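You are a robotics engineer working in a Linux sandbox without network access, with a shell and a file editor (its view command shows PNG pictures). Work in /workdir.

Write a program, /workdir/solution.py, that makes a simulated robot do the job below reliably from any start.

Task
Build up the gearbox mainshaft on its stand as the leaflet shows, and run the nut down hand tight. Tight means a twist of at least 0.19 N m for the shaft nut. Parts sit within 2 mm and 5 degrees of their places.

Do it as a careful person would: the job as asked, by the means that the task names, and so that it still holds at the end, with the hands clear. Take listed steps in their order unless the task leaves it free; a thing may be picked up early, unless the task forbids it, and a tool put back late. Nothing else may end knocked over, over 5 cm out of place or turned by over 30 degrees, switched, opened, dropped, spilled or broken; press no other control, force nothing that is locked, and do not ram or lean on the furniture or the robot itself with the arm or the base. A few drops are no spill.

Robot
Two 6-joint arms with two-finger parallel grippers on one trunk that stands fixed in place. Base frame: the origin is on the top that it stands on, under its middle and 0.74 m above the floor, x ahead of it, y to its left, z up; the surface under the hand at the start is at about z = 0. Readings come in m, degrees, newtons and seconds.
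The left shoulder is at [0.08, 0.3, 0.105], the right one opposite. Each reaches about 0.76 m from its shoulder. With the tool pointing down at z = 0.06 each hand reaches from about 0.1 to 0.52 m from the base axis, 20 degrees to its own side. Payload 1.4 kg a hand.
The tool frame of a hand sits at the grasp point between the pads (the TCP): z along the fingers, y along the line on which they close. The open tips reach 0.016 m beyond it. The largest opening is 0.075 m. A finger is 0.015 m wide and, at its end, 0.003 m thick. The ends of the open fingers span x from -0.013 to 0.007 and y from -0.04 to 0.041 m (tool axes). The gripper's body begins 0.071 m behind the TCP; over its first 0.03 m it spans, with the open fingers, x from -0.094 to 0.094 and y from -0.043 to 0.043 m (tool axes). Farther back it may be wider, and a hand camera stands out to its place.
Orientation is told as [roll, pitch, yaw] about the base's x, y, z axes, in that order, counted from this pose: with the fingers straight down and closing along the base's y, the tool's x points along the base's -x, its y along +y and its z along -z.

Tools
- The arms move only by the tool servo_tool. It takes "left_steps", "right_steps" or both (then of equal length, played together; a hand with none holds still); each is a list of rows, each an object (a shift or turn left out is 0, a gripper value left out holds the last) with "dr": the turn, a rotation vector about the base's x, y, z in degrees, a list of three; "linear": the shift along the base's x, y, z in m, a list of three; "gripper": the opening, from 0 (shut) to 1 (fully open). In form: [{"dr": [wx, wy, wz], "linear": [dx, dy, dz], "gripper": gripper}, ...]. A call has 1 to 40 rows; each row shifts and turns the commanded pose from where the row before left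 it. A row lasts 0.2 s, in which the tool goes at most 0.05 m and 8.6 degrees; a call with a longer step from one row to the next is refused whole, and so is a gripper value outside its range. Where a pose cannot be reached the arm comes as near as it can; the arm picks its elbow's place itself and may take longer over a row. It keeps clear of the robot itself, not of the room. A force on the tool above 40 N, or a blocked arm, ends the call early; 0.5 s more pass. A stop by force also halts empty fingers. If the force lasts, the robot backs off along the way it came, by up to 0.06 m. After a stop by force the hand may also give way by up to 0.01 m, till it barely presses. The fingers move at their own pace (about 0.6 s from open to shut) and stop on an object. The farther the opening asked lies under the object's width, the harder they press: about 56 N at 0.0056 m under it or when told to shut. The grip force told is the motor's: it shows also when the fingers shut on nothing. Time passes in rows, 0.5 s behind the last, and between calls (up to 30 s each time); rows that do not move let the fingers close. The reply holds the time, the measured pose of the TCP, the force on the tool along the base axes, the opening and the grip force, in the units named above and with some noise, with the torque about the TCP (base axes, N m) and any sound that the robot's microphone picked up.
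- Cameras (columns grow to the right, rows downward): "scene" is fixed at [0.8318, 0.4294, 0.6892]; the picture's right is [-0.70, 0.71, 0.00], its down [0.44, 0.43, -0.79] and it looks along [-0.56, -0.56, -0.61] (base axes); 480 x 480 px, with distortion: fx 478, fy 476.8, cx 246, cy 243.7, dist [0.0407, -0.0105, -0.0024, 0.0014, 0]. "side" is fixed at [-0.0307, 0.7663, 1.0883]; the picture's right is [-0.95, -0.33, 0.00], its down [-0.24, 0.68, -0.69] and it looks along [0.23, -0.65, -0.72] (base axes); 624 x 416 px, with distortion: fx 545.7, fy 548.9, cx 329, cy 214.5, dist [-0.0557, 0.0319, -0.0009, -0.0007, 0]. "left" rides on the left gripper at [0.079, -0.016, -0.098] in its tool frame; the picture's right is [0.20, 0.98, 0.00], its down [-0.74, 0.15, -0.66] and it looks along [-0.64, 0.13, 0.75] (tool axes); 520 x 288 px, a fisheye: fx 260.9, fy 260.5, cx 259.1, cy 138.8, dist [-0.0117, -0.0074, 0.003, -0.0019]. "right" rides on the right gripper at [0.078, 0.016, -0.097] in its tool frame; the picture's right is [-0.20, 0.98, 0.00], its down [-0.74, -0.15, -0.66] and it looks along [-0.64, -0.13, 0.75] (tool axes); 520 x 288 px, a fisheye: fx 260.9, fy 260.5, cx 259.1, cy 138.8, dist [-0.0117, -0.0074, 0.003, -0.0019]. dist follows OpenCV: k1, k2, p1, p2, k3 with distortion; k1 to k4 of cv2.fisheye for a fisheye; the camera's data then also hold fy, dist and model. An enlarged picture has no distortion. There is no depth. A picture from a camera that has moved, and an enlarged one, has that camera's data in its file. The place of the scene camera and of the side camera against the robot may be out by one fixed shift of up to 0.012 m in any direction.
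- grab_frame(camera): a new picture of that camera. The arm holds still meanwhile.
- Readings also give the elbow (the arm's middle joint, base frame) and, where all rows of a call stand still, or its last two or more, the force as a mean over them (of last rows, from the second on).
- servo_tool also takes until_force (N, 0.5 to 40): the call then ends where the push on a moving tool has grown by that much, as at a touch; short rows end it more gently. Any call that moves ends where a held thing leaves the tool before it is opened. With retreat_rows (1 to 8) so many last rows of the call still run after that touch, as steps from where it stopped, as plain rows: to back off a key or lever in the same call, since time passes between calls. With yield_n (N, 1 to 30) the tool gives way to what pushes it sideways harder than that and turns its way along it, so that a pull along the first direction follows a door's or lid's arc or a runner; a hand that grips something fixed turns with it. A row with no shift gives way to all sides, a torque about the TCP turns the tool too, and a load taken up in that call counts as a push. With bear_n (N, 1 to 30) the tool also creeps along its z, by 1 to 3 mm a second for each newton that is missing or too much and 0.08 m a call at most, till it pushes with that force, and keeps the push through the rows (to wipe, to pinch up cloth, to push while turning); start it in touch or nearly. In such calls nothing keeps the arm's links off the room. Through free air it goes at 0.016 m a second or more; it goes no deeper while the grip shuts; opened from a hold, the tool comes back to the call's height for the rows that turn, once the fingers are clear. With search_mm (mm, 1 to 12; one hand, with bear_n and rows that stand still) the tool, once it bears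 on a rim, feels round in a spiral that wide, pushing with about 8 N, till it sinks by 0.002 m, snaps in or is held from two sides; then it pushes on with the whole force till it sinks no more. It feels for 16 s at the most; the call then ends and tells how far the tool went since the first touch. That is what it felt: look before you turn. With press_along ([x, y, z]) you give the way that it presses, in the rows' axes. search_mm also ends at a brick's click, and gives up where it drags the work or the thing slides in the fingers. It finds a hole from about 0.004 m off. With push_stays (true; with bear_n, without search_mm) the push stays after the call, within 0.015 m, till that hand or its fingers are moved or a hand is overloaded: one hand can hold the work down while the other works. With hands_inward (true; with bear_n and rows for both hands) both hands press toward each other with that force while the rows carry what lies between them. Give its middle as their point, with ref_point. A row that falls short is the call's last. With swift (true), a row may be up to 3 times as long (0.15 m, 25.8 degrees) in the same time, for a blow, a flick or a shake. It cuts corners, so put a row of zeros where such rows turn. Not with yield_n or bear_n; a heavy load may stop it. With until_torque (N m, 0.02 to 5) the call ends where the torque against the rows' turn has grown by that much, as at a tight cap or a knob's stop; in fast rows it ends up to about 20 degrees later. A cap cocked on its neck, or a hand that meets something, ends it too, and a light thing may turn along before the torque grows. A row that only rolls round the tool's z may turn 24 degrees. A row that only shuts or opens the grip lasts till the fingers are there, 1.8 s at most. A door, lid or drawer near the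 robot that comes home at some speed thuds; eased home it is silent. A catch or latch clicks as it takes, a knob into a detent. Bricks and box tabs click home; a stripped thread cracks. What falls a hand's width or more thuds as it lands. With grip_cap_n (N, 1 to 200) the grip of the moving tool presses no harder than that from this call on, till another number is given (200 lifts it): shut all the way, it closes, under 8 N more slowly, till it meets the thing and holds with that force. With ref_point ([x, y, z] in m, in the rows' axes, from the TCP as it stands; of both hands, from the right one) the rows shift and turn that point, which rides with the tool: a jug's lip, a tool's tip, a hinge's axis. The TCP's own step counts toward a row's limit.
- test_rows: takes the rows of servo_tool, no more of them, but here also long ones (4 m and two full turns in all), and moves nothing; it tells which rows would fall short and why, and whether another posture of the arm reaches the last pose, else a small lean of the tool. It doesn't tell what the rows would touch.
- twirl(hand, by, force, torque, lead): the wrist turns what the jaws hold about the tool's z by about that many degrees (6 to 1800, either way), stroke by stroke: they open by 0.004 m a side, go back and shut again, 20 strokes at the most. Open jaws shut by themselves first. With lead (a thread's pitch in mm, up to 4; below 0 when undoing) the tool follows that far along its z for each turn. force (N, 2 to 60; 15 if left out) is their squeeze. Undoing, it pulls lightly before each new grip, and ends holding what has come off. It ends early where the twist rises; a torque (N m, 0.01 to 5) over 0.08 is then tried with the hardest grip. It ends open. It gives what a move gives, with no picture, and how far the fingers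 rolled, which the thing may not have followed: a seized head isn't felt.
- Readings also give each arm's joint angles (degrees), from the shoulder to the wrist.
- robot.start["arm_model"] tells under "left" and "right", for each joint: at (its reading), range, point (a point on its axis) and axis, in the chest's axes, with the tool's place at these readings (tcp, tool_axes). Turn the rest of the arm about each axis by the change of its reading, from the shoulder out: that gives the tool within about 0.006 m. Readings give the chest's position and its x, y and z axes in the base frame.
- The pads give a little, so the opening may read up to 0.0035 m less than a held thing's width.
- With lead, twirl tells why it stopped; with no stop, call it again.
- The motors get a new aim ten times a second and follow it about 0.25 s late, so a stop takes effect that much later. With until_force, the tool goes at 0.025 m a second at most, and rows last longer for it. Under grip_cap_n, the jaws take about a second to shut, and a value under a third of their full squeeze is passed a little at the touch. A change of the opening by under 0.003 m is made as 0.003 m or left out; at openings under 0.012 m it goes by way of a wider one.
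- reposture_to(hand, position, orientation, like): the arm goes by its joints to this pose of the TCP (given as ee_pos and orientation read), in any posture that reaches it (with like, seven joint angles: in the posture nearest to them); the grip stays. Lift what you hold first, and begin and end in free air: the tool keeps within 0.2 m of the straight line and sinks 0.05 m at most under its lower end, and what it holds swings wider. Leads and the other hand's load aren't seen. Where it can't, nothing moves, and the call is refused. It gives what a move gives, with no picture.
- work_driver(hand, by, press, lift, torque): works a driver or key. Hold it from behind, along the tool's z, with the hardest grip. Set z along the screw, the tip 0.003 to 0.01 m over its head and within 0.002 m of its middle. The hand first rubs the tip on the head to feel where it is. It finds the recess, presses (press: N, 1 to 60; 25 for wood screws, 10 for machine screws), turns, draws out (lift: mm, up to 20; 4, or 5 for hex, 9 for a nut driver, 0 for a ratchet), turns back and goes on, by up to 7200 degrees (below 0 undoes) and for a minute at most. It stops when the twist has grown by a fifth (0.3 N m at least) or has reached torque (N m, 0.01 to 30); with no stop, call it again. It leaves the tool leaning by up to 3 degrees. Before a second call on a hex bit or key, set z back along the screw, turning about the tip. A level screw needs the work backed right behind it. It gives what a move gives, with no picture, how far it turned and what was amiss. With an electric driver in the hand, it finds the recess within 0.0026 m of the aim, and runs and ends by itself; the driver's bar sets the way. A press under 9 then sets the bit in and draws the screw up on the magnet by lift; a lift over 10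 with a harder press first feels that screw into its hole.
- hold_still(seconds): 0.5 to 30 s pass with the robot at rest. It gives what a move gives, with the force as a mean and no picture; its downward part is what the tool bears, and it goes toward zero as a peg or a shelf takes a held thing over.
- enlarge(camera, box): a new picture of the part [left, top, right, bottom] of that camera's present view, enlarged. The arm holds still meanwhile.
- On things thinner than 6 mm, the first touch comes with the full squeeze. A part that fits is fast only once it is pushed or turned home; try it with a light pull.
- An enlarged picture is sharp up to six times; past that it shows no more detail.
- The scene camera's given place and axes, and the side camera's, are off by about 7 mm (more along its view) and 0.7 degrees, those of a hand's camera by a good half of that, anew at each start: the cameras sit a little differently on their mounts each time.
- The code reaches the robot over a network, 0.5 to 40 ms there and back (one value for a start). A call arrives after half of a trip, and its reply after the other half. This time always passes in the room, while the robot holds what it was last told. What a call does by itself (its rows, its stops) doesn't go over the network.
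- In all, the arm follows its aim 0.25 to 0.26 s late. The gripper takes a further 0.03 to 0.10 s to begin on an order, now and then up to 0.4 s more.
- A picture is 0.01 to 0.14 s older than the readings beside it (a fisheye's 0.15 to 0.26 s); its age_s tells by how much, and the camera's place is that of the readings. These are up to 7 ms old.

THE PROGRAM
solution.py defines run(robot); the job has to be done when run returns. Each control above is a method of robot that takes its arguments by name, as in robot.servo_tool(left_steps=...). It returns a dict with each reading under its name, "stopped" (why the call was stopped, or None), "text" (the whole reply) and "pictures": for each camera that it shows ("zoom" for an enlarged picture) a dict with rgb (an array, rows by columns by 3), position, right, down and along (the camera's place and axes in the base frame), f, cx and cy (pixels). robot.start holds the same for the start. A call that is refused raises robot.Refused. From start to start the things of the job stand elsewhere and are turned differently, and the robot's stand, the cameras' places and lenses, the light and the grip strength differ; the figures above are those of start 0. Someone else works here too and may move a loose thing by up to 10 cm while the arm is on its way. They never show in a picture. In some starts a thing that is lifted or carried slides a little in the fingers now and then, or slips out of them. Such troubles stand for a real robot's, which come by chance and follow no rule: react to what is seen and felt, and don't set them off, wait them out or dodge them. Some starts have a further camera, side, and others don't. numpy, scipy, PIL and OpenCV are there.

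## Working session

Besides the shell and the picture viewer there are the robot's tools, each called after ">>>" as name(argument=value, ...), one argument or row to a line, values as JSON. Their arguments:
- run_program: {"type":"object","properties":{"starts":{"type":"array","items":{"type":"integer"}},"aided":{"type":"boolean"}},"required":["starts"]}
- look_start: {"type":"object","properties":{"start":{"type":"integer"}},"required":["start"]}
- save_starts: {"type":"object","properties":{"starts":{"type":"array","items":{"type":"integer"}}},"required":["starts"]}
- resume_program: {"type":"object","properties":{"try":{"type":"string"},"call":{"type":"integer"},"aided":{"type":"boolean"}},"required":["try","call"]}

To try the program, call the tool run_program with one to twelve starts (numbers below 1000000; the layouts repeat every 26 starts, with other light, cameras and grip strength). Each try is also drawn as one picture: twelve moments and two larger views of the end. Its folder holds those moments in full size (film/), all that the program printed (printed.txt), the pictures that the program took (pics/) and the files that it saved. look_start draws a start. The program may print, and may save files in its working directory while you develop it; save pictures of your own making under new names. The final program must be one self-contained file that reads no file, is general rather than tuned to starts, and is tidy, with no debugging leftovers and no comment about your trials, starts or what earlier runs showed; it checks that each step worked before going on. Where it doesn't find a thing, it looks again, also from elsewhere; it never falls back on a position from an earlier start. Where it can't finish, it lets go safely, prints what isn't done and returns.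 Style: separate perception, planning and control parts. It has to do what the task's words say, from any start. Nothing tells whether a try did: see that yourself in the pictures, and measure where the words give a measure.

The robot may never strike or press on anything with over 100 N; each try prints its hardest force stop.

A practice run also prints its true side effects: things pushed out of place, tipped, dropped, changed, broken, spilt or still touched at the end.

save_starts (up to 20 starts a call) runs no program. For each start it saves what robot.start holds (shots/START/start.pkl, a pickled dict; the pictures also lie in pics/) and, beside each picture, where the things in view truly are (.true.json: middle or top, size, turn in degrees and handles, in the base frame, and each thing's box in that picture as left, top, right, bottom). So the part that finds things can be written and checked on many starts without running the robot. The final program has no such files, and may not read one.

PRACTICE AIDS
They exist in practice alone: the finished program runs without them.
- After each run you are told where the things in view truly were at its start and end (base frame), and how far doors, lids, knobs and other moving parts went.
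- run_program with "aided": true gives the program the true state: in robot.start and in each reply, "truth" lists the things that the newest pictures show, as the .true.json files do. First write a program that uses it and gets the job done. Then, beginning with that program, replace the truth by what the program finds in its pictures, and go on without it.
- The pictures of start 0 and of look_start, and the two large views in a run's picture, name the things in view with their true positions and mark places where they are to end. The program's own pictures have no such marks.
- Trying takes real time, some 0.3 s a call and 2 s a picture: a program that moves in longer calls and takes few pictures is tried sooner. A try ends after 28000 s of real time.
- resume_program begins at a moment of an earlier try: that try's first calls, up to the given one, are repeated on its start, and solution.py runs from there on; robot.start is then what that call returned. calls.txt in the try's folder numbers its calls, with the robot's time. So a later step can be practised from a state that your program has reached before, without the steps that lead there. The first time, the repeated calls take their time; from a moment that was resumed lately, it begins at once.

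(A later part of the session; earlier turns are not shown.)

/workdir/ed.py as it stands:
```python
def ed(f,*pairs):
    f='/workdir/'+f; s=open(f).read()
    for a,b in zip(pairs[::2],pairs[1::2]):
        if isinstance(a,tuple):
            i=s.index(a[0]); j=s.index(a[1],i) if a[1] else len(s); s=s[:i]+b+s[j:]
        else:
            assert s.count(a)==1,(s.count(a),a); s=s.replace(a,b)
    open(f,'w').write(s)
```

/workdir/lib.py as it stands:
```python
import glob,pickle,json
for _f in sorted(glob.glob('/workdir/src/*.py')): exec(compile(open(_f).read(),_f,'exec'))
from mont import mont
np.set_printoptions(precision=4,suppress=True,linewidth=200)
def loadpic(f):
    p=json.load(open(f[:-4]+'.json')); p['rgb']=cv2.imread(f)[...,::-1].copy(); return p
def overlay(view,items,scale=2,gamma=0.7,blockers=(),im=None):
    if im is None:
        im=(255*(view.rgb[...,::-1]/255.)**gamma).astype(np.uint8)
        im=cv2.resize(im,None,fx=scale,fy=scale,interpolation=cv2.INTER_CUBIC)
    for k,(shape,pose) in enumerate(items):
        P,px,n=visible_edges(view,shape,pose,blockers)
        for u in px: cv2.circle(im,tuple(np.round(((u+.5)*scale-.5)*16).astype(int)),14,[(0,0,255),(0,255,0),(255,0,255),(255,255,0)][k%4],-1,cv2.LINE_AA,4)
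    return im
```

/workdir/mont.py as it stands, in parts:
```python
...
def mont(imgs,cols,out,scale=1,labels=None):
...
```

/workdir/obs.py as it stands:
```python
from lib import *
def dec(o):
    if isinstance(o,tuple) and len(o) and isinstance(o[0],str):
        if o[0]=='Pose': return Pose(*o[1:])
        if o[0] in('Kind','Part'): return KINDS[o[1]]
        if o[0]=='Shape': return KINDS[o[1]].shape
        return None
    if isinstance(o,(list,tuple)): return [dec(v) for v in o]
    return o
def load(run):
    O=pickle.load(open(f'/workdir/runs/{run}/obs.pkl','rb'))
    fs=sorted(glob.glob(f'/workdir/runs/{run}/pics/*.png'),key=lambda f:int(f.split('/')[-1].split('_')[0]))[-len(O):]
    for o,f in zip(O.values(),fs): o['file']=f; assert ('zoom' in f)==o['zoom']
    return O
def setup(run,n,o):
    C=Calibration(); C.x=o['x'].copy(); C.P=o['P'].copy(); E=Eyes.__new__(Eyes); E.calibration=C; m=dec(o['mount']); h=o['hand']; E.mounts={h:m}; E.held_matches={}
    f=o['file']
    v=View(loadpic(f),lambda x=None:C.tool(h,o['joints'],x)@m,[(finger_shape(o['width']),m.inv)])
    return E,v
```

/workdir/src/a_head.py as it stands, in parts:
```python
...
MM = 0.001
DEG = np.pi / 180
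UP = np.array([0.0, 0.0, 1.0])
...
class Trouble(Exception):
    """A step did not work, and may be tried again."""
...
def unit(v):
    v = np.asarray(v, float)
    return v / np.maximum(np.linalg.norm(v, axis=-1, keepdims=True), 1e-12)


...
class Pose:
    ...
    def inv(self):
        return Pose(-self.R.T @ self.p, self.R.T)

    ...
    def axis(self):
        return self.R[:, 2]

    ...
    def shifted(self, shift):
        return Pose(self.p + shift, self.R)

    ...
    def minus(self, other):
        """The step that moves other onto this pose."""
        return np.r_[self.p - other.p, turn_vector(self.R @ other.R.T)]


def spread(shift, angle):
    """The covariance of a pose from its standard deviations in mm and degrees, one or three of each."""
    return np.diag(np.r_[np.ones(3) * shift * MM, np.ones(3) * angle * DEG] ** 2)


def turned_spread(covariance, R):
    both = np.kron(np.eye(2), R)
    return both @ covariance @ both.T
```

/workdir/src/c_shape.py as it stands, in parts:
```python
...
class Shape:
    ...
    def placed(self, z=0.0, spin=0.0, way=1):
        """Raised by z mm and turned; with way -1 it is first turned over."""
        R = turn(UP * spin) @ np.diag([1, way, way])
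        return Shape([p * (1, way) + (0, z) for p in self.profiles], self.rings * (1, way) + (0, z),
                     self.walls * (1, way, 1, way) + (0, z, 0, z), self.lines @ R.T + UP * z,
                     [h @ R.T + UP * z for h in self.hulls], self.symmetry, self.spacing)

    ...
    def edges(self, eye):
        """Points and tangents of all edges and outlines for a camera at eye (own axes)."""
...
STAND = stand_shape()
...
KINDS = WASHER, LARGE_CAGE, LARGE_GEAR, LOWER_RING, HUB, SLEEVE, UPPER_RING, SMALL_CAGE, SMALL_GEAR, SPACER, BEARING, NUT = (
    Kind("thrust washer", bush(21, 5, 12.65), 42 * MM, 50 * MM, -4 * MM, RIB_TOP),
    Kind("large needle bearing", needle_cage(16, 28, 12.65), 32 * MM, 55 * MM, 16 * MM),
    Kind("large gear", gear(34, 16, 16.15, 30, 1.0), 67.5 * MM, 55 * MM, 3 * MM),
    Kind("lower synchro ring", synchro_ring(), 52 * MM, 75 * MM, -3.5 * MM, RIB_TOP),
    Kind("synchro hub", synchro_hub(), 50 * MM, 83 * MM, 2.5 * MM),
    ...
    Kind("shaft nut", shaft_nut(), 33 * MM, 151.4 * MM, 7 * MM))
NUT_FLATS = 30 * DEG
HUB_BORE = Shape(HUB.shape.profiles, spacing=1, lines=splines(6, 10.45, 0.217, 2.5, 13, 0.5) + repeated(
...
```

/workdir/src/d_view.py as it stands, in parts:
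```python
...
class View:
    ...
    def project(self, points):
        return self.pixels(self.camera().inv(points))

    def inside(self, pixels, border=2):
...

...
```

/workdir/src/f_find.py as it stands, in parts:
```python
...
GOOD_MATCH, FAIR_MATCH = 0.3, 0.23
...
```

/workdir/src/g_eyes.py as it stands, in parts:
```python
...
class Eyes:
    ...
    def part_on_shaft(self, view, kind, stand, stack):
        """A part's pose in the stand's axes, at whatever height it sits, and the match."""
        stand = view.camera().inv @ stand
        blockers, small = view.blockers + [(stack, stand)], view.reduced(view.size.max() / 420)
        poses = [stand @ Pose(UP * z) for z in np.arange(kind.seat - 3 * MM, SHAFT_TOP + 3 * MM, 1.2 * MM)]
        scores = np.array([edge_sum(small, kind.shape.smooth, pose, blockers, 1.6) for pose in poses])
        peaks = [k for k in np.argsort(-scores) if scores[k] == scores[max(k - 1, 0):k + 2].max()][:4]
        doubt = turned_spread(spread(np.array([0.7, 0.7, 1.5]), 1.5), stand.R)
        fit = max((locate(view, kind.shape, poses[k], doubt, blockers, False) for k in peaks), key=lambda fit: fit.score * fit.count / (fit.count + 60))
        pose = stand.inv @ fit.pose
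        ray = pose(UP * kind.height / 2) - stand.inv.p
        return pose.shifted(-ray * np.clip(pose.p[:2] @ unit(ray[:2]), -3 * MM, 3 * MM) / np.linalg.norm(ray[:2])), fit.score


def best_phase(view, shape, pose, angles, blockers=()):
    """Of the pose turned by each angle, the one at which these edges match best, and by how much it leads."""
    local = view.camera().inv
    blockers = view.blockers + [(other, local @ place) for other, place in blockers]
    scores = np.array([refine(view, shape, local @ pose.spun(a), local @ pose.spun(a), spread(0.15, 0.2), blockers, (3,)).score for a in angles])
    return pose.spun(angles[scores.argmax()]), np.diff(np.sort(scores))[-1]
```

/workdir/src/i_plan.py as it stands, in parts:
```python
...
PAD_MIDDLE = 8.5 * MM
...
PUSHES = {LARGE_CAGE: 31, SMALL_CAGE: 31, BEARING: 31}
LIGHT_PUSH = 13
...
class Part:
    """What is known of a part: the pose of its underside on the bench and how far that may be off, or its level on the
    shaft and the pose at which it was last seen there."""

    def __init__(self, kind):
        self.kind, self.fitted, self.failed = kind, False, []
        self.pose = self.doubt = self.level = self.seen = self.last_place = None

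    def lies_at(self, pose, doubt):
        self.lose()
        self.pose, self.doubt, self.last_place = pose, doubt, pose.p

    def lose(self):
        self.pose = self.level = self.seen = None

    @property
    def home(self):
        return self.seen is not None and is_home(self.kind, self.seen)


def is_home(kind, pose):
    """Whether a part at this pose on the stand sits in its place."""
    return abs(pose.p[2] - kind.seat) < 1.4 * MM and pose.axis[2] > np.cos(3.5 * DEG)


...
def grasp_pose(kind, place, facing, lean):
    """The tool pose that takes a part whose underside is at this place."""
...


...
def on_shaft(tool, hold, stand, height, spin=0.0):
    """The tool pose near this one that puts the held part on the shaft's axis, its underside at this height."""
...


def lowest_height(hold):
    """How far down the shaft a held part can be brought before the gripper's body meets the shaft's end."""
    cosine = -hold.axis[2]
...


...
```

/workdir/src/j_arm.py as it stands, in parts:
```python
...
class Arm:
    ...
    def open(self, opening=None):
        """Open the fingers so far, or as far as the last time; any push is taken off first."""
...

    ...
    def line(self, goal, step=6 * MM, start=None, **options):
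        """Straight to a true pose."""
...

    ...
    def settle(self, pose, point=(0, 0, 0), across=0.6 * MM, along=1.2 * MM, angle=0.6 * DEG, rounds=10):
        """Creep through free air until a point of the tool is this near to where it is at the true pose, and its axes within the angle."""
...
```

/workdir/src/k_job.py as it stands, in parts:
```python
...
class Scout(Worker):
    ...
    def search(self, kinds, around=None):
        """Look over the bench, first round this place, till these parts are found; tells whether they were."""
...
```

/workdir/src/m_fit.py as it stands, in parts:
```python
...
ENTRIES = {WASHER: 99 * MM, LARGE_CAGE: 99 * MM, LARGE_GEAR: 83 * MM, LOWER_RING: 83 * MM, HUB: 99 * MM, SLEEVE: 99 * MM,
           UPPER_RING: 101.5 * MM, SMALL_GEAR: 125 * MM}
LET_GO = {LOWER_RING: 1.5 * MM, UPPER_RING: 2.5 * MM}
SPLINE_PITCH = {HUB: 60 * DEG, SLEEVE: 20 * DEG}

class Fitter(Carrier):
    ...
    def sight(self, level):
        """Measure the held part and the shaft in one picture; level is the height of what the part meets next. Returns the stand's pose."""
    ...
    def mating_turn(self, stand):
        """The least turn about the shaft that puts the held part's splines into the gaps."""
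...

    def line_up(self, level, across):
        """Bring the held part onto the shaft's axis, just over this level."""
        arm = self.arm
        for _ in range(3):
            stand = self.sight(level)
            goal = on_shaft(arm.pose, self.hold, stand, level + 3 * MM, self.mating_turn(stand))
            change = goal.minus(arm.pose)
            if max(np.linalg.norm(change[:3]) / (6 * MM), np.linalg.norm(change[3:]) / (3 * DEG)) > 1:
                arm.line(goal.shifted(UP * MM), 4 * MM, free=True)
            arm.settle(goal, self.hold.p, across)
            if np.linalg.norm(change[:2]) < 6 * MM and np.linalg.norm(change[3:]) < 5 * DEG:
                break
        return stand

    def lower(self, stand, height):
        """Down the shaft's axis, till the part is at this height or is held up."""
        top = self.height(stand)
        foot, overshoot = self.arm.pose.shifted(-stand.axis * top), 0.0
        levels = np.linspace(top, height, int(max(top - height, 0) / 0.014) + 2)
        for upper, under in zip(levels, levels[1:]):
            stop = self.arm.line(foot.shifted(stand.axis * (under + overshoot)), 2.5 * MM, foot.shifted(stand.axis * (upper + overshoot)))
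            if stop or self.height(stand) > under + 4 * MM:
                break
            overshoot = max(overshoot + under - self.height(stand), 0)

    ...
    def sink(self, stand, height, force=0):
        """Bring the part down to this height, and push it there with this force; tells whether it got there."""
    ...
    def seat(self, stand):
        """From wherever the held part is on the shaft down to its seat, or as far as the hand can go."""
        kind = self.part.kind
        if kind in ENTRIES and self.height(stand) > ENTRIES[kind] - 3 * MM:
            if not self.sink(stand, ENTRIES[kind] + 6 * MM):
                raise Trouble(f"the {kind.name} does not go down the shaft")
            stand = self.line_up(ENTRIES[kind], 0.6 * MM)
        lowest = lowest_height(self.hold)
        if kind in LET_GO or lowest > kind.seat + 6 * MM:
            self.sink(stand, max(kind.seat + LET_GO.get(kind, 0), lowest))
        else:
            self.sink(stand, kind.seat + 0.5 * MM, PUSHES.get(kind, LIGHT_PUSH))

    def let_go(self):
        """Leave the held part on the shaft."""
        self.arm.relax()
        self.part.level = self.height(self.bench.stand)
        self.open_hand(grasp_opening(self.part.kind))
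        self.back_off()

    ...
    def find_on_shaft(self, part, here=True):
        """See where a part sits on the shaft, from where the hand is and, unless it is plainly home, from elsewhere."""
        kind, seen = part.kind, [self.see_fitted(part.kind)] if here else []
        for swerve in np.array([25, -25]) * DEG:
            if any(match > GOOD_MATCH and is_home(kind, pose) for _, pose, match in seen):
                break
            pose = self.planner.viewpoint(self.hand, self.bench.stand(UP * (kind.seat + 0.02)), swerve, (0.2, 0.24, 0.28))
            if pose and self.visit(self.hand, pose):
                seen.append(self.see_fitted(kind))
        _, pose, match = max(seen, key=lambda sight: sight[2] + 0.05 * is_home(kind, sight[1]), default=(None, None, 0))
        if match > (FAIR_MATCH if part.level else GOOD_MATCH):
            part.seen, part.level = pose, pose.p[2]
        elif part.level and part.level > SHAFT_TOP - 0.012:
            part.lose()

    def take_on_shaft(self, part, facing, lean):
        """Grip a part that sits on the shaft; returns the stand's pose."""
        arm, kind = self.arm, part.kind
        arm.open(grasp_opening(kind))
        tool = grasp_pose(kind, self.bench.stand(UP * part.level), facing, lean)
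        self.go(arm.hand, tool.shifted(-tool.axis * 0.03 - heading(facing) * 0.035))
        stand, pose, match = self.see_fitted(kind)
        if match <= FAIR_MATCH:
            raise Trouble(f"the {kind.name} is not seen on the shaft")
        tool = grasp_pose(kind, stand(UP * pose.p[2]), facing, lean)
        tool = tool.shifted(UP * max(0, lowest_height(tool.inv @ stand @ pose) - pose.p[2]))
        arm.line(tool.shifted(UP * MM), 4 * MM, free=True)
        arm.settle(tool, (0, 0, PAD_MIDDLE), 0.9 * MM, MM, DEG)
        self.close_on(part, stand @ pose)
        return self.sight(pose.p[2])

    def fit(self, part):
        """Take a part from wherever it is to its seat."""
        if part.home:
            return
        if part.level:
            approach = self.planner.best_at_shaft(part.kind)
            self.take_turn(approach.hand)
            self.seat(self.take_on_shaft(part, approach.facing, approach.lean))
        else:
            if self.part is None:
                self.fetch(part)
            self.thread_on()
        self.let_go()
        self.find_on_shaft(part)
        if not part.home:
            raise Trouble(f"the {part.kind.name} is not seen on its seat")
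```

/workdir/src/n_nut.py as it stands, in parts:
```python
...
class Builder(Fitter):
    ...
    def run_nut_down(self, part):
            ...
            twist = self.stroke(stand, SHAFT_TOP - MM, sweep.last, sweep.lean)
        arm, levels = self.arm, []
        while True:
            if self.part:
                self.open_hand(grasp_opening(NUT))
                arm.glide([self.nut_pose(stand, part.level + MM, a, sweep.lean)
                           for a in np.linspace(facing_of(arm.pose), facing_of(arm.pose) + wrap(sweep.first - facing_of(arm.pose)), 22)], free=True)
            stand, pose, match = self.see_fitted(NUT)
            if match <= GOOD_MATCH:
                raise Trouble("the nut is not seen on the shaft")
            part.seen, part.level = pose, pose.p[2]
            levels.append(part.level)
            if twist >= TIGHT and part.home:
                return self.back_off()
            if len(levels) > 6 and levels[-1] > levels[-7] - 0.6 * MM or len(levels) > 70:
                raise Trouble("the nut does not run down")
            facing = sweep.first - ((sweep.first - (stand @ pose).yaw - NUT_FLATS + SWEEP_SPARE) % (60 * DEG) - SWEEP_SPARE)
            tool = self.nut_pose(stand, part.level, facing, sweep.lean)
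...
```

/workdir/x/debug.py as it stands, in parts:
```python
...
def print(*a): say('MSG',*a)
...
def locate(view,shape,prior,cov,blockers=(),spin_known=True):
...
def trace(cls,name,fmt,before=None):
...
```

```bash
cd /workdir && grep -B8 -A12 "STOP" runs/027_start67/trace.txt | cut -c1-170; python3 - <<'EOF'
import pickle,numpy as np,glob,re,collections
for r,n in (('027_start67',443),('027_start60',621)):
    L=pickle.load(open(f'runs/{r}/log.pkl','rb'))
    for l in L:
        if n-7<=l['n']<=n: print(l['n'],l['by'],l['rows'],round(l['t'],1),np.round(l['p']*1000),round(l['width']*1000,1))
D=collections.defaultdict(list); H=collections.defaultdict(list); Lo=collections.defaultdict(list)
for f in glob.glob('runs/027*/trace.txt'):
    cur=None
    for l in open(f):
        m=re.search(r'=+ (.*)',l) if '=====' in l else None
        if m: cur=m[1]
        m=re.search(r'see_fitted (.*?) (\d\.\d\d) dz (\S+)',l)
        if m and abs(float(m[3]))<1.4: D[m[1]].append(float(m[2]))
        m=re.search(r'held (\d\.\d\d) .*change \[(.*?)\] (\S+) deg',l)
        if m:
            H[cur].append(float(m[1]))
            if max(abs(float(x)) for x in m[2].split())>1.8 or float(m[3])>2.5: print(f[5:16],cur,l[:130].strip())
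        m=re.search(r'loose_part (.*?) (\d\.\d\d)',l)
        if m: Lo[m[1]].append(float(m[2]))
for k in D: print(k.ljust(22),'fitted',sorted(D[k])[:4],np.median(D[k]),'held',sorted(H[k])[:3],np.median(H[k]),'loose',sorted(Lo[k])[:3],np.median(Lo[k]))
EOF
```

```text
  412s #417 grip 75.0 F[ 1.9 -1.5  1.5] T[-0.01, -0.04, 0.04] w74.7
  416s #421 loose_part selector sleeve 0.58 [537.7 142.3  -0. ] off [-2.2 -1.4 -0. ] tilt 0.3
  418s #424 loose_part selector sleeve 0.55 [538.2 142.1  -0.1] off [ 0.5 -0.1 -0.1] tilt 0.3
  420s #425 settle True n=1 [-0.7  0.9  0.3] mm [ 0.  -0.2  0.1] deg
  429s #437 settle False n=10 [ 3.  -1.1  2. ] mm [ 0.  0. -0.] deg
  430s #438 grip 0.0 F[-3.3  0.7  1.7] T[-0.1, 0.01, -0.04] w59.5
  432s #441 held 0.53 [ 9.3  0.2 19.9] lean 24.7 roll -0.3 yaw -40.3 change [ 0.5  0.2 -0.2] 0.1 deg w59.5
  432s #441 >come_over_shaft left facing -28 swerve 0
  435s #443 STOP stopped in row 6 (left hand): the held thing left the tool; the commanded pose is now the measured one 
  435s #443 MSG the left arm was stopped on its way (stopped in row 6 (left hand): the held thing left the tool; the commanded pose is now the measured one); trying again
  435s #443 >recover selector sleeve
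  436s #444 grip 75.0 F[-2.3  1.7 -1.9] T[-0.01, 0.0, 0.02] w74.7
  440s #446 visit left True [247.9 231.6 110. ]
  447s #450 visit left True [360. 300. 150.]
  447s #452 note selector sleeve[554.7 306.3   0. ]
  447s #452 fetching [554.7 306.3   0. ] left facing=0.7 lean=25.0 cost=1.1 opening=75.0 
  450s #453 grip 75.0 F[-3.  -0.6 -0.9] T[-0.03, 0.06, -0.04] w74.7
  452s #457 loose_part selector sleeve 0.57 [555.6 305.4  -0.2] off [ 0.9 -0.9 -0.2] tilt 0.2
  454s #460 loose_part selector sleeve 0.56 [556.2 304.5  -0.2] off [ 0.7 -0.9 -0.2] tilt 0.4
  455s #461 settle True n=1 [-0.6 -0.5  0.8] mm [ 0.1 -0.2 -0.3] deg
  463s #470 settle True n=7 [ 0.9 -0.2  0.2] mm [-0. -0. -0.] deg
436 settle 1 428.5 [538. 143.  22.] 74.7
437 settle 1 429.2 [538. 143.  22.] 74.7
438 w 2 430.3 [538. 143.  22.] 59.5
440 glide 8 432.5 [533. 144.  44.] 59.5
443 travel 15 434.7 [467. 165. 163.] 0.0
615 glide 7 611.0 [ 115. -156.   27.] 43.0
616 w 2 612.2 [ 115. -156.   27.] 26.9
618 glide 8 614.4 [ 114. -156.   63.] 26.8
621 travel 18 618.7 [ 240. -130.  215.] 0.0
027_start60 synchro hub 446s #440 held 0.42 [ 7.6  0.1 18.9] lean 30.1 roll 0.1 yaw -41.3 change [2.7 0.1 0.3] 0.3 deg w49.5
027_start52 spacer 709s #749 held 0.63 [ 7.2 -0.1 18.5] lean 25.3 roll -0.2 yaw -38.7 change [ 2.  -0.1 -0.2] 0.4 deg w34.7
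027_start52 ball bearing 788s #836 held 0.77 [ 7.2 -0.1 17.5] lean 25.0 roll -0.2 yaw -5.6 change [ 2.5 -0.1 -0.9] 0.5 deg w45.9
027_start69 large needle bearing 182s #155 held 0.51 [15.3  0.1 29.3] lean 29.1 roll 0.1 yaw -40.1 change [ 2.3  0.1 -0.5] 0.4 deg w30.8
027_start61 upper synchro ring 547s #557 held 0.63 [ 3.5  0.2 20.3] lean 20.6 roll -2.2 yaw 21.2 change [-0.8  0.2  2.2] 3.6 deg w50.2
027_start61 shaft nut 822s #863 held 0.62 [-3.6  0.2 23.9] lean -17.6 roll -0.2 yaw 30.0 change [-0.9 -0.1  0.7] 3.0 deg w29.3
027_start65 large gear 241s #240 held 0.46 [ 8.6  0.  18.7] lean 30.4 roll 0.0 yaw -58.0 change [ 2.1  0.  -0.2] 0.3 deg w66.4
027_start65 upper synchro ring 590s #599 held 0.49 [ 1.1  0.1 20.3] lean 20.7 roll -1.3 yaw 22.1 change [-2.6  0.1  3.3] 0.8 deg w50.1
027_start65 ball bearing 856s #903 held 0.77 [ 6.  -0.  18.2] lean 13.4 roll 0.1 yaw -100.7 change [-0.5  0.  -0.6] 12.4 deg w45.6
027_start72 large needle bearing 189s #188 held 0.44 [14.7  0.2 30. ] lean 30.3 roll -0.1 yaw -31.3 change [ 2.   0.2 -0.3] 0.5 deg w30.6
027_start67 large gear 267s #257 held 0.47 [ 9.5  0.2 20.3] lean 30.6 roll 0.1 yaw -10.1 change [-0.6  0.   0.3] 3.4 deg w66.1
027_start67 large gear 289s #284 held 0.48 [11.8  0.2 25.2] lean 29.5 roll 0.0 yaw -19.1 change [2.4 0.  4.8] 1.0 deg w66.0
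027_start67 synchro hub 375s #376 held 0.39 [ 8.8  0.  23.9] lean 25.7 roll 0.2 yaw -50.8 change [ 3.6 -0.1  4.8] 1.5 deg w49.7
027_start67 selector sleeve 471s #477 held 0.56 [ 6.1  0.1 22.8] lean 21.8 roll -0.0 yaw -11.9 change [ 0.8 -0.   2.8] 2.7 deg w59.1
027_start67 ball bearing 710s #742 held 0.73 [ 8.1  0.2 17.9] lean 25.1 roll -0.1 yaw -57.2 change [ 3.4  0.2 -0.3] 0.7 deg w45.8
027_start54 large needle bearing 221s #204 held 0.38 [ 5.   0.4 22.2] lean 46.7 roll -0.0 yaw -34.9 change [-8.9  0.3 -6.8] 15.9 deg w30.7
027_start54 large needle bearing 231s #217 held 0.38 [17.4  0.3 26.2] lean 42.1 roll -0.4 yaw -31.7 change [12.4 -0.2  4.1] 4.6 deg w30.7
027_start54 small needle bearing 561s #589 held 0.43 [10.3 -0.1 25. ] lean 25.6 roll 0.4 yaw -2.5 change [ 2.2 -0.1 -0.3] 0.6 deg w26.8
027_start54 spacer 706s #755 held 0.60 [ 7.  -0.1 18.2] lean 25.2 roll 0.5 yaw -16.2 change [ 2.3 -0.1 -0.3] 0.4 deg w34.7
027_start74 large gear 246s #236 held 0.41 [ 9.5  0.1 22.8] lean 29.4 roll -0.3 yaw -19.6 change [2.6 0.  3.9] 0.4 deg w66.0
027_start71 synchro hub 409s #428 held 0.48 [ 6.4  0.1 18.7] lean 25.0 roll 0.4 yaw -99.5 change [ 2.1  0.1 -0.1] 0.2 deg w49.6
027_start71 spacer 707s #765 held 0.67 [-0.6  0.1 18.2] lean -13.8 roll -0.3 yaw 77.5 change [ 2.   0.1 -0.6] 0.4 deg w34.8
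027_start71 spacer 748s #805 held 0.68 [ 7.3  0.1 17.2] lean 25.1 roll 0.2 yaw -76.9 change [ 2.6  0.1 -0.5] 0.8 deg w34.8
thrust washer          fitted [0.65, 0.68, 0.7, 0.7] 0.72 held [0.44, 0.47, 0.47] 0.56 loose [0.48, 0.49, 0.57] 0.615
large needle bearing   fitted [0.44, 0.47, 0.49, 0.5] 0.53 held [0.36, 0.37, 0.37] 0.44 loose [0.37, 0.39, 0.44] 0.5
large gear             fitted [0.48, 0.49, 0.5, 0.54] 0.55 held [0.41, 0.43, 0.43] 0.49 loose [0.45, 0.48, 0.48] 0.54
lower synchro ring     fitted [0.43, 0.43, 0.47, 0.47] 0.48 held [0.45, 0.46, 0.47] 0.53 loose [0.42, 0.47, 0.48] 0.565
synchro hub            fitted [0.26, 0.27, 0.29, 0.29] 0.33 held [0.29, 0.3, 0.3] 0.39 loose [0.3, 0.31, 0.33] 0.44
selector sleeve        fitted [0.5, 0.51, 0.53, 0.56] 0.61 held [0.46, 0.46, 0.46] 0.555 loose [0.02, 0.47, 0.47] 0.56
upper synchro ring     fitted [0.14, 0.26, 0.48, 0.49] 0.5 held [0.44, 0.48, 0.49] 0.595 loose [0.49, 0.5, 0.54] 0.645
small needle bearing   fitted [0.38, 0.39, 0.4, 0.41] 0.42 held [0.36, 0.37, 0.38] 0.44 loose [0.25, 0.26, 0.27] 0.37
small gear             fitted [0.53, 0.54, 0.54, 0.57] 0.575 held [0.48, 0.49, 0.5] 0.59 loose [0.54, 0.57, 0.58] 0.6
spacer                 fitted [0.62, 0.64, 0.65, 0.67] 0.67 held [0.55, 0.56, 0.56] 0.66 loose [0.55, 0.59, 0.6] 0.68
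ball bearing           fitted [0.67, 0.69, 0.69, 0.69] 0.695 held [0.68, 0.69, 0.69] 0.755 loose [0.7, 0.71, 0.72] 0.75
shaft nut              fitted [0.53, 0.56, 0.61, 0.61] 0.62 held [0.44, 0.45, 0.45] 0.5 loose [0.61, 0.62, 0.62] 0.67
```

```bash
cd /workdir && python3 - <<'EOF'
from ed import ed
ed('src/c_shape.py','''    @property
    def height(self):
        return self.shape.height
''','''    @property
    def height(self):
        return self.shape.height

    @property
    def least_match(self):
        """How well it has to match a picture to count as seen; the black parts show fewer of their edges."""
        return 0.21 if self in (LARGE_CAGE, HUB, SMALL_CAGE) else 0.32
''',
"NUT_FLATS = 30","RINGS, CAGES = (LOWER_RING, UPPER_RING), (LARGE_CAGE, SMALL_CAGE)\nNUT_FLATS = 30")
ed('src/g_eyes.py',("        doubt = turned_spread(spread(np.array([0.7, 0.7, 1.5]), 1.5), stand.R)","def best_phase"),
'''
        def best(starts, aside, tilt):
            doubt = turned_spread(spread(np.array([aside, aside, 1.5]), tilt), stand.R)
            return [locate(view, kind.shape, pose, doubt, blockers, False) for pose in starts]

        fits, loose = best([poses[k] for k in peaks], 0.7, 1.5), kind in (*RINGS, SLEEVE)
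        if loose and max(fit.score for fit in fits) < 1.3 * kind.least_match:
            fits += best([poses[k] for k in {4, 7, 10, 13, *peaks}], 3.5, 5)
        fit = max(fits, key=lambda fit: fit.score * fit.count / (fit.count + 60))
        pose, play = stand.inv @ fit.pose, MM if loose else 3 * MM
        ray = pose(UP * kind.height / 2) - stand.inv.p
        return pose.shifted(-ray * np.clip(pose.p[:2] @ unit(ray[:2]), -play, play) / np.linalg.norm(ray[:2])), fit.score


''')
ed('src/i_plan.py',"abs(pose.p[2] - kind.seat) < 1.4 * MM and pose.axis[2]","abs(pose.p[2] - kind.seat) < 1.4 * MM and np.hypot(*pose.p[:2]) < 1.5 * MM and pose.axis[2]")
ed('src/l_carry.py',"if match <= GOOD_MATCH:\n            part.lose()","if match <= part.kind.least_match:\n            part.lose()",
"if match <= FAIR_MATCH:","if match <= 0.9 * kind.least_match:")
ed('src/m_fit.py',"LET_GO = {LOWER_RING: 1.5 * MM, UPPER_RING: 2.5 * MM}\n","TIP_FLOORS = {LOWER_RING: 77 * MM, UPPER_RING: 103 * MM}\nWASHER_REACH = 72 * MM\n",
("    def line_up(","    def lower("),
'''    def line_up(self, level, across, trust=6 * MM):
        """Bring the held part onto the shaft's axis, just over this level; it is looked at again after a move longer than trust."""
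        arm = self.arm
        for _ in range(4):
            stand = self.sight(level)
            goal = on_shaft(arm.pose, self.hold, stand, level + 3 * MM, self.mating_turn(stand))
            change = goal.minus(arm.pose)
            if max(np.linalg.norm(change[:3]) / (7 * MM), np.linalg.norm(change[3:]) / (3 * DEG)) > 1:
                arm.line(goal.shifted(UP * MM), 4 * MM, free=True)
            settled = arm.settle(goal, self.hold.p, across, 2.8 * MM, (1.5 if self.part.kind in RINGS else 0.8) * DEG)
            if settled and np.linalg.norm(change[:2]) < trust and np.linalg.norm(change[3:]) < 5 * DEG:
                break
        return stand

''',
('''        """From wherever the held part is on the shaft''',"    def let_go"),
'''        """From wherever the held part is on the shaft down to its seat, or to where it can slide home by itself."""
        kind = self.part.kind
        if kind in RINGS or (kind in ENTRIES and self.height(stand) > ENTRIES[kind] - 3 * MM):
            if not self.sink(stand, ENTRIES[kind] + 6 * MM):
                raise Trouble(f"the {kind.name} does not go down the shaft")
            stand = self.line_up(ENTRIES[kind], 0.8 * MM, 1.5 * MM if kind in RINGS else 6 * MM)
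        if lowest_height(self.hold) > kind.seat + 6 * MM and kind not in RINGS:
            self.sink(stand, lowest_height(self.hold))
        elif kind not in RINGS:
            self.sink(stand, kind.seat + 0.5 * MM, PUSHES.get(kind, LIGHT_PUSH))

''',
"if any(match > GOOD_MATCH and is_home(kind, pose) for","if any(match > kind.least_match and is_home(kind, pose) for",
"if match > (FAIR_MATCH if part.level else GOOD_MATCH):","if match > kind.least_match:",
"        if match <= FAIR_MATCH:\n            raise Trouble(f\"the {kind.name} is not seen on the shaft\")","        if match <= 0.8 * kind.least_match:\n            raise Trouble(f\"the {kind.name} is not seen on the shaft\")",
'''        tool = grasp_pose(kind, stand(UP * pose.p[2]), facing, lean)
        tool = tool.shifted(UP * max(0, lowest_height(tool.inv @ stand @ pose) - pose.p[2]))
''','''        tool = grasp_pose(kind, stand(pose.p), facing, lean)
        tool = tool.shifted(UP * (max(pose.p[2], lowest_height(tool.inv @ stand @ pose), TIP_FLOORS.get(kind, 0) - kind.tips) - pose.p[2]))
''',
"arm.settle(tool, (0, 0, PAD_MIDDLE), 0.9 * MM, MM, DEG)","arm.settle(tool, (0, 0, PAD_MIDDLE), 1.2 * MM, 1.2 * MM, 1.2 * DEG)",
'''        if part.home:
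            return
''','''        if is_fitted(part):
            return
''',
'''        if not part.home:
            raise Trouble(f"the {part.kind.name} is not seen on its seat")
''','''        if not is_fitted(part):
            raise Trouble(f"the {part.kind.name} is not seen on its seat")


def is_fitted(part):
    """A washer that has caught below the fingers' reach is pressed home by the needle bearing, whose seat then shows it."""
    return part.home or (part.kind is WASHER and part.seen is not None and part.level < WASHER_REACH)
''')
ed('src/n_nut.py',"            if match <= GOOD_MATCH:","            if match <= NUT.least_match:")
EOF
cat > t46.py <<'EOF'
from obs import *
import sys,time
for run,lo,hi in (('027_start69',326,350),('027_start72',588,597),('027_start61',520,560),('027_start65',565,600),('027_start57',189,193)):
  O=load(run); spin={}
  for n,o in O.items():
    for name,a,r in o['calls']:
        if name=='part_on_shaft':
            k=dec(a[0])
            if lo<=n<=hi:
                to=STAND
                for q in KINDS[:o['fitted']]: to=to+q.shape.placed(q.seat/MM,spin.get(q,0))
                E,v=setup(run,n,o); st,_=E.stand(v,to,dec(o['calls'][0][1][1])); t=time.time()
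                p,m=E.part_on_shaft(v,k,st,to)
                print(run,n,k.name,'%.2f'%m,np.round((p.p-UP*k.seat)/MM,1),'tilt %.1f'%(np.arccos(min(1,p.axis[2]))/DEG),'%.1fs'%(time.time()-t),'was %.2f'%r[1],np.round((dec(r[0]).p-UP*k.seat)/MM,1))
            spin[k]=dec(r[0]).yaw
EOF
python3 build.py x/debug.py; python3 t46.py
```

```text
2537 lines
027_start69 329 lower synchro ring 0.45 [1.1 0.4 5.3] tilt 10.5 1.8s was 0.16 [-0.1  0.2 11.1]
027_start69 332 lower synchro ring 0.43 [ 1.5 -0.4  5.3] tilt 10.2 1.7s was 0.14 [ 1.4 -1.3  9.8]
027_start69 335 lower synchro ring 0.47 [0.8 0.9 5.3] tilt 10.5 1.8s was 0.15 [-0.   0.5 10.6]
027_start69 340 lower synchro ring 0.47 [ 1.4 -0.4  5.3] tilt 10.3 1.7s was 0.16 [ 1.4 -1.4  9.7]
027_start69 343 lower synchro ring 0.44 [0.6 0.9 5.3] tilt 10.6 1.7s was 0.19 [-0.   1.1  8.1]
027_start69 348 lower synchro ring 0.43 [0.8 0.4 5.3] tilt 10.6 1.7s was 0.14 [-0.  0. 11.]
027_start72 590 upper synchro ring 0.54 [0.4 6.5 1.3] tilt 4.4 1.6s was 0.26 [ 2.   1.5 -1.1]
027_start72 593 upper synchro ring 0.50 [0.1 7.  1.6] tilt 4.6 1.5s was 0.14 [ 0.1  0.1 -0.3]
027_start72 596 upper synchro ring 0.54 [-0.1  6.6  1.4] tilt 4.4 1.5s was 0.28 [ 0.3  0.  -2.3]
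027_start61 531 upper synchro ring 0.56 [ 1.4 -0.6  2.5] tilt 3.4 0.4s was 0.56 [ 0.7 -1.1  3. ]
027_start61 534 upper synchro ring 0.55 [ 2.2 -1.   2.2] tilt 3.6 0.5s was 0.55 [ 2.2 -1.1  2.3]
027_start61 537 upper synchro ring 0.52 [ 1.  -0.2  2.6] tilt 3.4 0.4s was 0.52 [ 0.1 -0.4  3.1]
027_start61 541 upper synchro ring 0.55 [ 2.2 -1.   2.2] tilt 3.5 0.4s was 0.55 [ 2.1 -1.1  2.3]
027_start61 544 upper synchro ring 0.52 [ 0.9 -0.2  2.6] tilt 3.4 0.4s was 0.52 [ 0.1 -0.4  3.1]
027_start61 548 upper synchro ring 0.55 [ 1.4 -0.6  2.4] tilt 3.4 0.5s was 0.55 [ 0.7 -1.1  2.9]
027_start65 575 upper synchro ring 0.46 [1.6 0.3 2.8] tilt 3.7 0.4s was 0.46 [ 0.  -0.1  3.7]
027_start65 578 upper synchro ring 0.47 [ 2.1 -0.6  2.7] tilt 3.7 0.4s was 0.47 [ 1.4 -1.3  3.2]
027_start65 581 upper synchro ring 0.44 [1.5 1.  2.7] tilt 3.6 0.5s was 0.44 [0.1 1.1 3.5]
027_start65 586 upper synchro ring 0.49 [ 2.1 -0.6  2.8] tilt 3.8 0.4s was 0.49 [ 1.3 -1.3  3.3]
027_start65 589 upper synchro ring 0.43 [1.5 1.1 2.7] tilt 3.7 0.4s was 0.43 [0.1 1.1 3.5]
027_start65 594 upper synchro ring 0.46 [1.6 0.4 2.8] tilt 3.7 0.5s was 0.46 [-0.   0.   3.7]
027_start57 189 thrust washer 0.73 [-0.   0.   3.4] tilt 5.5 0.3s was 0.73 [-0.   0.   3.4]
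027_start57 192 thrust washer 0.72 [-0.1  0.1  3.5] tilt 5.4 0.3s was 0.72 [-0.1  0.1  3.5]
```

```bash
cd /workdir && python3 - <<'EOF'
from ed import ed
ed('src/g_eyes.py',"pose, play = stand.inv @ fit.pose, MM if loose else 3 * MM","pose, play = stand.inv @ fit.pose, 0 if loose else 3 * MM")
EOF
sed -n 1,72p src/f_find.py; python3 - <<'EOF'
from obs import *
O=load('027_start60'); ims=[]
P=np.array([.166,-.09,.014])
for n,o in O.items():
    if 621<n<834 and not o['zoom']:
        E,v=setup('',n,o); u=v.project(P); d=np.linalg.norm(v.camera().p-P)
        if v.inside(u,25) and d<.4:
            x,y=u.astype(int); im=np.pad(v.rgb[...,::-1],((50,50),(50,50),(0,0)))[y:y+100,x:x+100][::-1,::-1]; ims.append((im,'%d %.2f'%(n,d)))
mont([i for i,_ in ims[:10]],5,'v/a.png',2.2,[l for _,l in ims])
EOF
```

```text
# ======================================================================================
# Perception: finding things whose places are unknown
# ======================================================================================
GOOD_MATCH, FAIR_MATCH = 0.3, 0.23
BOARD_PITCH = 85 * MM


def covered(view, points, blockers=(), margin=3 * MM):
    """Which points (base frame) are outside the picture or behind the fingers or the blockers."""
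    camera = view.camera()
    local = camera.inv(points.reshape(-1, 3))
    hidden = ~view.inside(view.pixels(local)) | (local[:, 2] < 0.4 * np.linalg.norm(local, axis=1))
    for shape, place in view.blockers + [(shape, camera.inv @ pose) for shape, pose in blockers]:
        rest = np.flatnonzero(~hidden)
        hidden[rest] = shape.hides(place.inv(local[rest]), place.inv.p, margin)
    return hidden.reshape(points.shape[:-1])


def top_view(view, height, cell, blockers=(), reach=0.6):
    """The picture laid onto a level plane: the cells' colours, their places, and which of them are seen."""
    camera = view.camera()

    def grid(low, high, step):
        x, y = np.meshgrid(np.arange(low[0], high[0], step), np.arange(low[1], high[1], step), indexing="ij")
        return np.stack([x, y, np.full(x.shape, height)], -1)

    coarse = grid((-0.06, -0.75), (0.78, 0.75), 6 * MM)
    seen = ~covered(view, coarse, blockers) & (np.linalg.norm(coarse - camera.p, axis=-1) < reach)
    if not seen.any():
        return np.zeros((1, 1, 3), np.float32), coarse[:1, :1], seen[:1, :1]
    places = grid(coarse[seen].min(0), coarse[seen].max(0) + cell, cell)
    index = np.round((places - coarse[0, 0]) / (6 * MM)).astype(int)
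    seen = seen[index[..., 0].clip(0, seen.shape[0] - 1), index[..., 1].clip(0, seen.shape[1] - 1)]
    return cv2.remap(view.rgb, view.project(places).astype(np.float32), None, cv2.INTER_LINEAR).astype(np.float32), places, seen


def peaks(scores, apart, least):
    """The cells that are highest within so many cells, best first."""
    found = np.argwhere((scores >= cv2.dilate(scores, np.ones((2 * apart + 1,) * 2, np.uint8))) & (scores > least))
    return [tuple(cell) for cell in found[np.argsort(-scores[tuple(found.T)])]]


def round_spots(view, blockers, reach, height=0.018, cell=1.5 * MM):
    """Where the picture shows level circles round one middle, as a part's top does; the places are at this height."""
    colours, places, seen = top_view(view, height, cell, blockers, reach)
    r, g, b = cv2.split(cv2.GaussianBlur(np.log(colours + 12), (0, 0), 0.9))
    dx, dy = (cv2.Scharr(cv2.merge([(r + g + b) / 3, r - b, r + b - 2 * g]), -1, *order, scale=1 / 32) for order in ((1, 0), (0, 1)))
    scale = seen / ((dx * dx + dy * dy).sum(2) + 0.025 ** 2)
    field = [((dx * dx - dy * dy).sum(2) * scale).astype(np.float32), (2 * (dx * dy).sum(2) * scale).astype(np.float32)]
    y, x = np.mgrid[-26:27, -26:27] * cell
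    radii, rings = np.arange(9, 36, 1.5) * MM, []
    for radius in radii:
        ring = np.exp(-0.5 * ((np.hypot(x, y) - radius) / (0.6 * cell)) ** 2)
        kernels = [(wave(2 * np.arctan2(y, x)) * ring / ring.sum()).astype(np.float32) for wave in (np.cos, np.sin)]
        rings.append(sum(cv2.filter2D(f, -1, kernel, borderType=cv2.BORDER_CONSTANT) for f, kernel in zip(field, kernels)))
    scores = np.max([rings[k] + np.max(rings[k + 2:k + 13], 0) for k in range(13)], 0) / 2
    return [places[cell] for cell in peaks(scores, 22, 0.55)]


def blue_spots(view, cell=5 * MM):
    """Where the picture shows a blue patch of the size of the stand's plate, likeliest first."""
    colours, places, seen = top_view(view, 0.01, cell, reach=0.85)
    blue = (colours[..., 2] > 1.3 * colours[..., 0] + 4) & seen
    r = np.hypot(*np.mgrid[-22:23, -22:23]) * cell
    plate, around = ((r > low) & (r < high) for low, high in ((0.02, 0.06), (0.088, 0.108)))
    scores = cv2.filter2D(blue.astype(np.float32), -1, plate / plate.sum() - around / around.sum(), borderType=cv2.BORDER_CONSTANT)
    return [places[cell] * (1, 1, 0) for cell in peaks(scores, 14, 0.3)[:3]]


def paper_mask(view):
    """1 where the picture shows white paper, -1 where it does not, and 0 on the fingers."""
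    colours, _, seen = top_view(view, 0, 8 * MM, reach=0.45)
```

View /workdir/v/a.png

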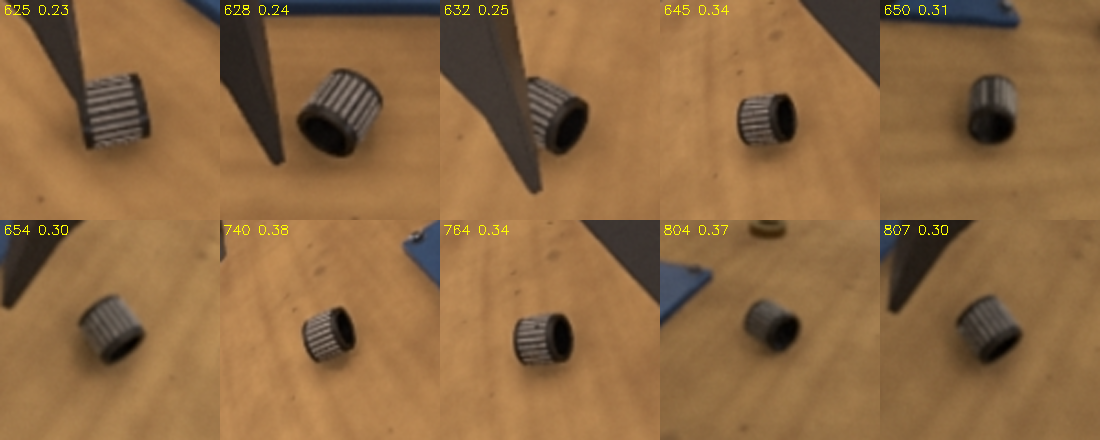

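```bash
cd /workdir && ls && wc -l src/* && python3 build.py x/debug.py && wc -l solution.py
```

```text
build.py
bundle.py
common.py
e1.py
e2.py
e3.py
ed.py
explib.py
fake.py
kin.py
lib.py
mont.py
obs.py
partfit0.pkl
partfit1.pkl
parts0.py
pics
runs
selfb.pkl
selfx.pkl
selfxy.pkl
shots
solution.py
src
standfit.pkl
standobs.pkl
standpar.pkl
stands.pkl
start0
sv.py
t1.py
t10.py
t11.py
t12.py
t13.py
t14.py
t15.py
t16.py
t17.py
t18.py
t19.py
t2.py
t20.py
t21.py
t22.py
t23.py
t24.py
t25.py
t26.py
t27.py
t28.py
t29.py
t3.py
t30.py
t31.py
t32.py
t33.py
t34.py
t35.py
t36.py
t37.py
t38.py
t39.py
t4.py
t40.py
t41.py
t42.py
t43.py
t44.py
t45.py
t46.py
t5.py
t6.py
t7.py
t8.py
t9.py
v
x
   111 src/a_head.py
   122 src/b_kin.py
   262 src/c_shape.py
   199 src/d_view.py
    63 src/e_calib.py
   172 src/f_find.py
   140 src/g_eyes.py
   120 src/h_room.py
   378 src/i_plan.py
   222 src/j_arm.py
   147 src/k_job.py
   104 src/l_carry.py
   194 src/m_fit.py
   132 src/n_nut.py
  2366 total
2537 lines
2537 solution.py
```

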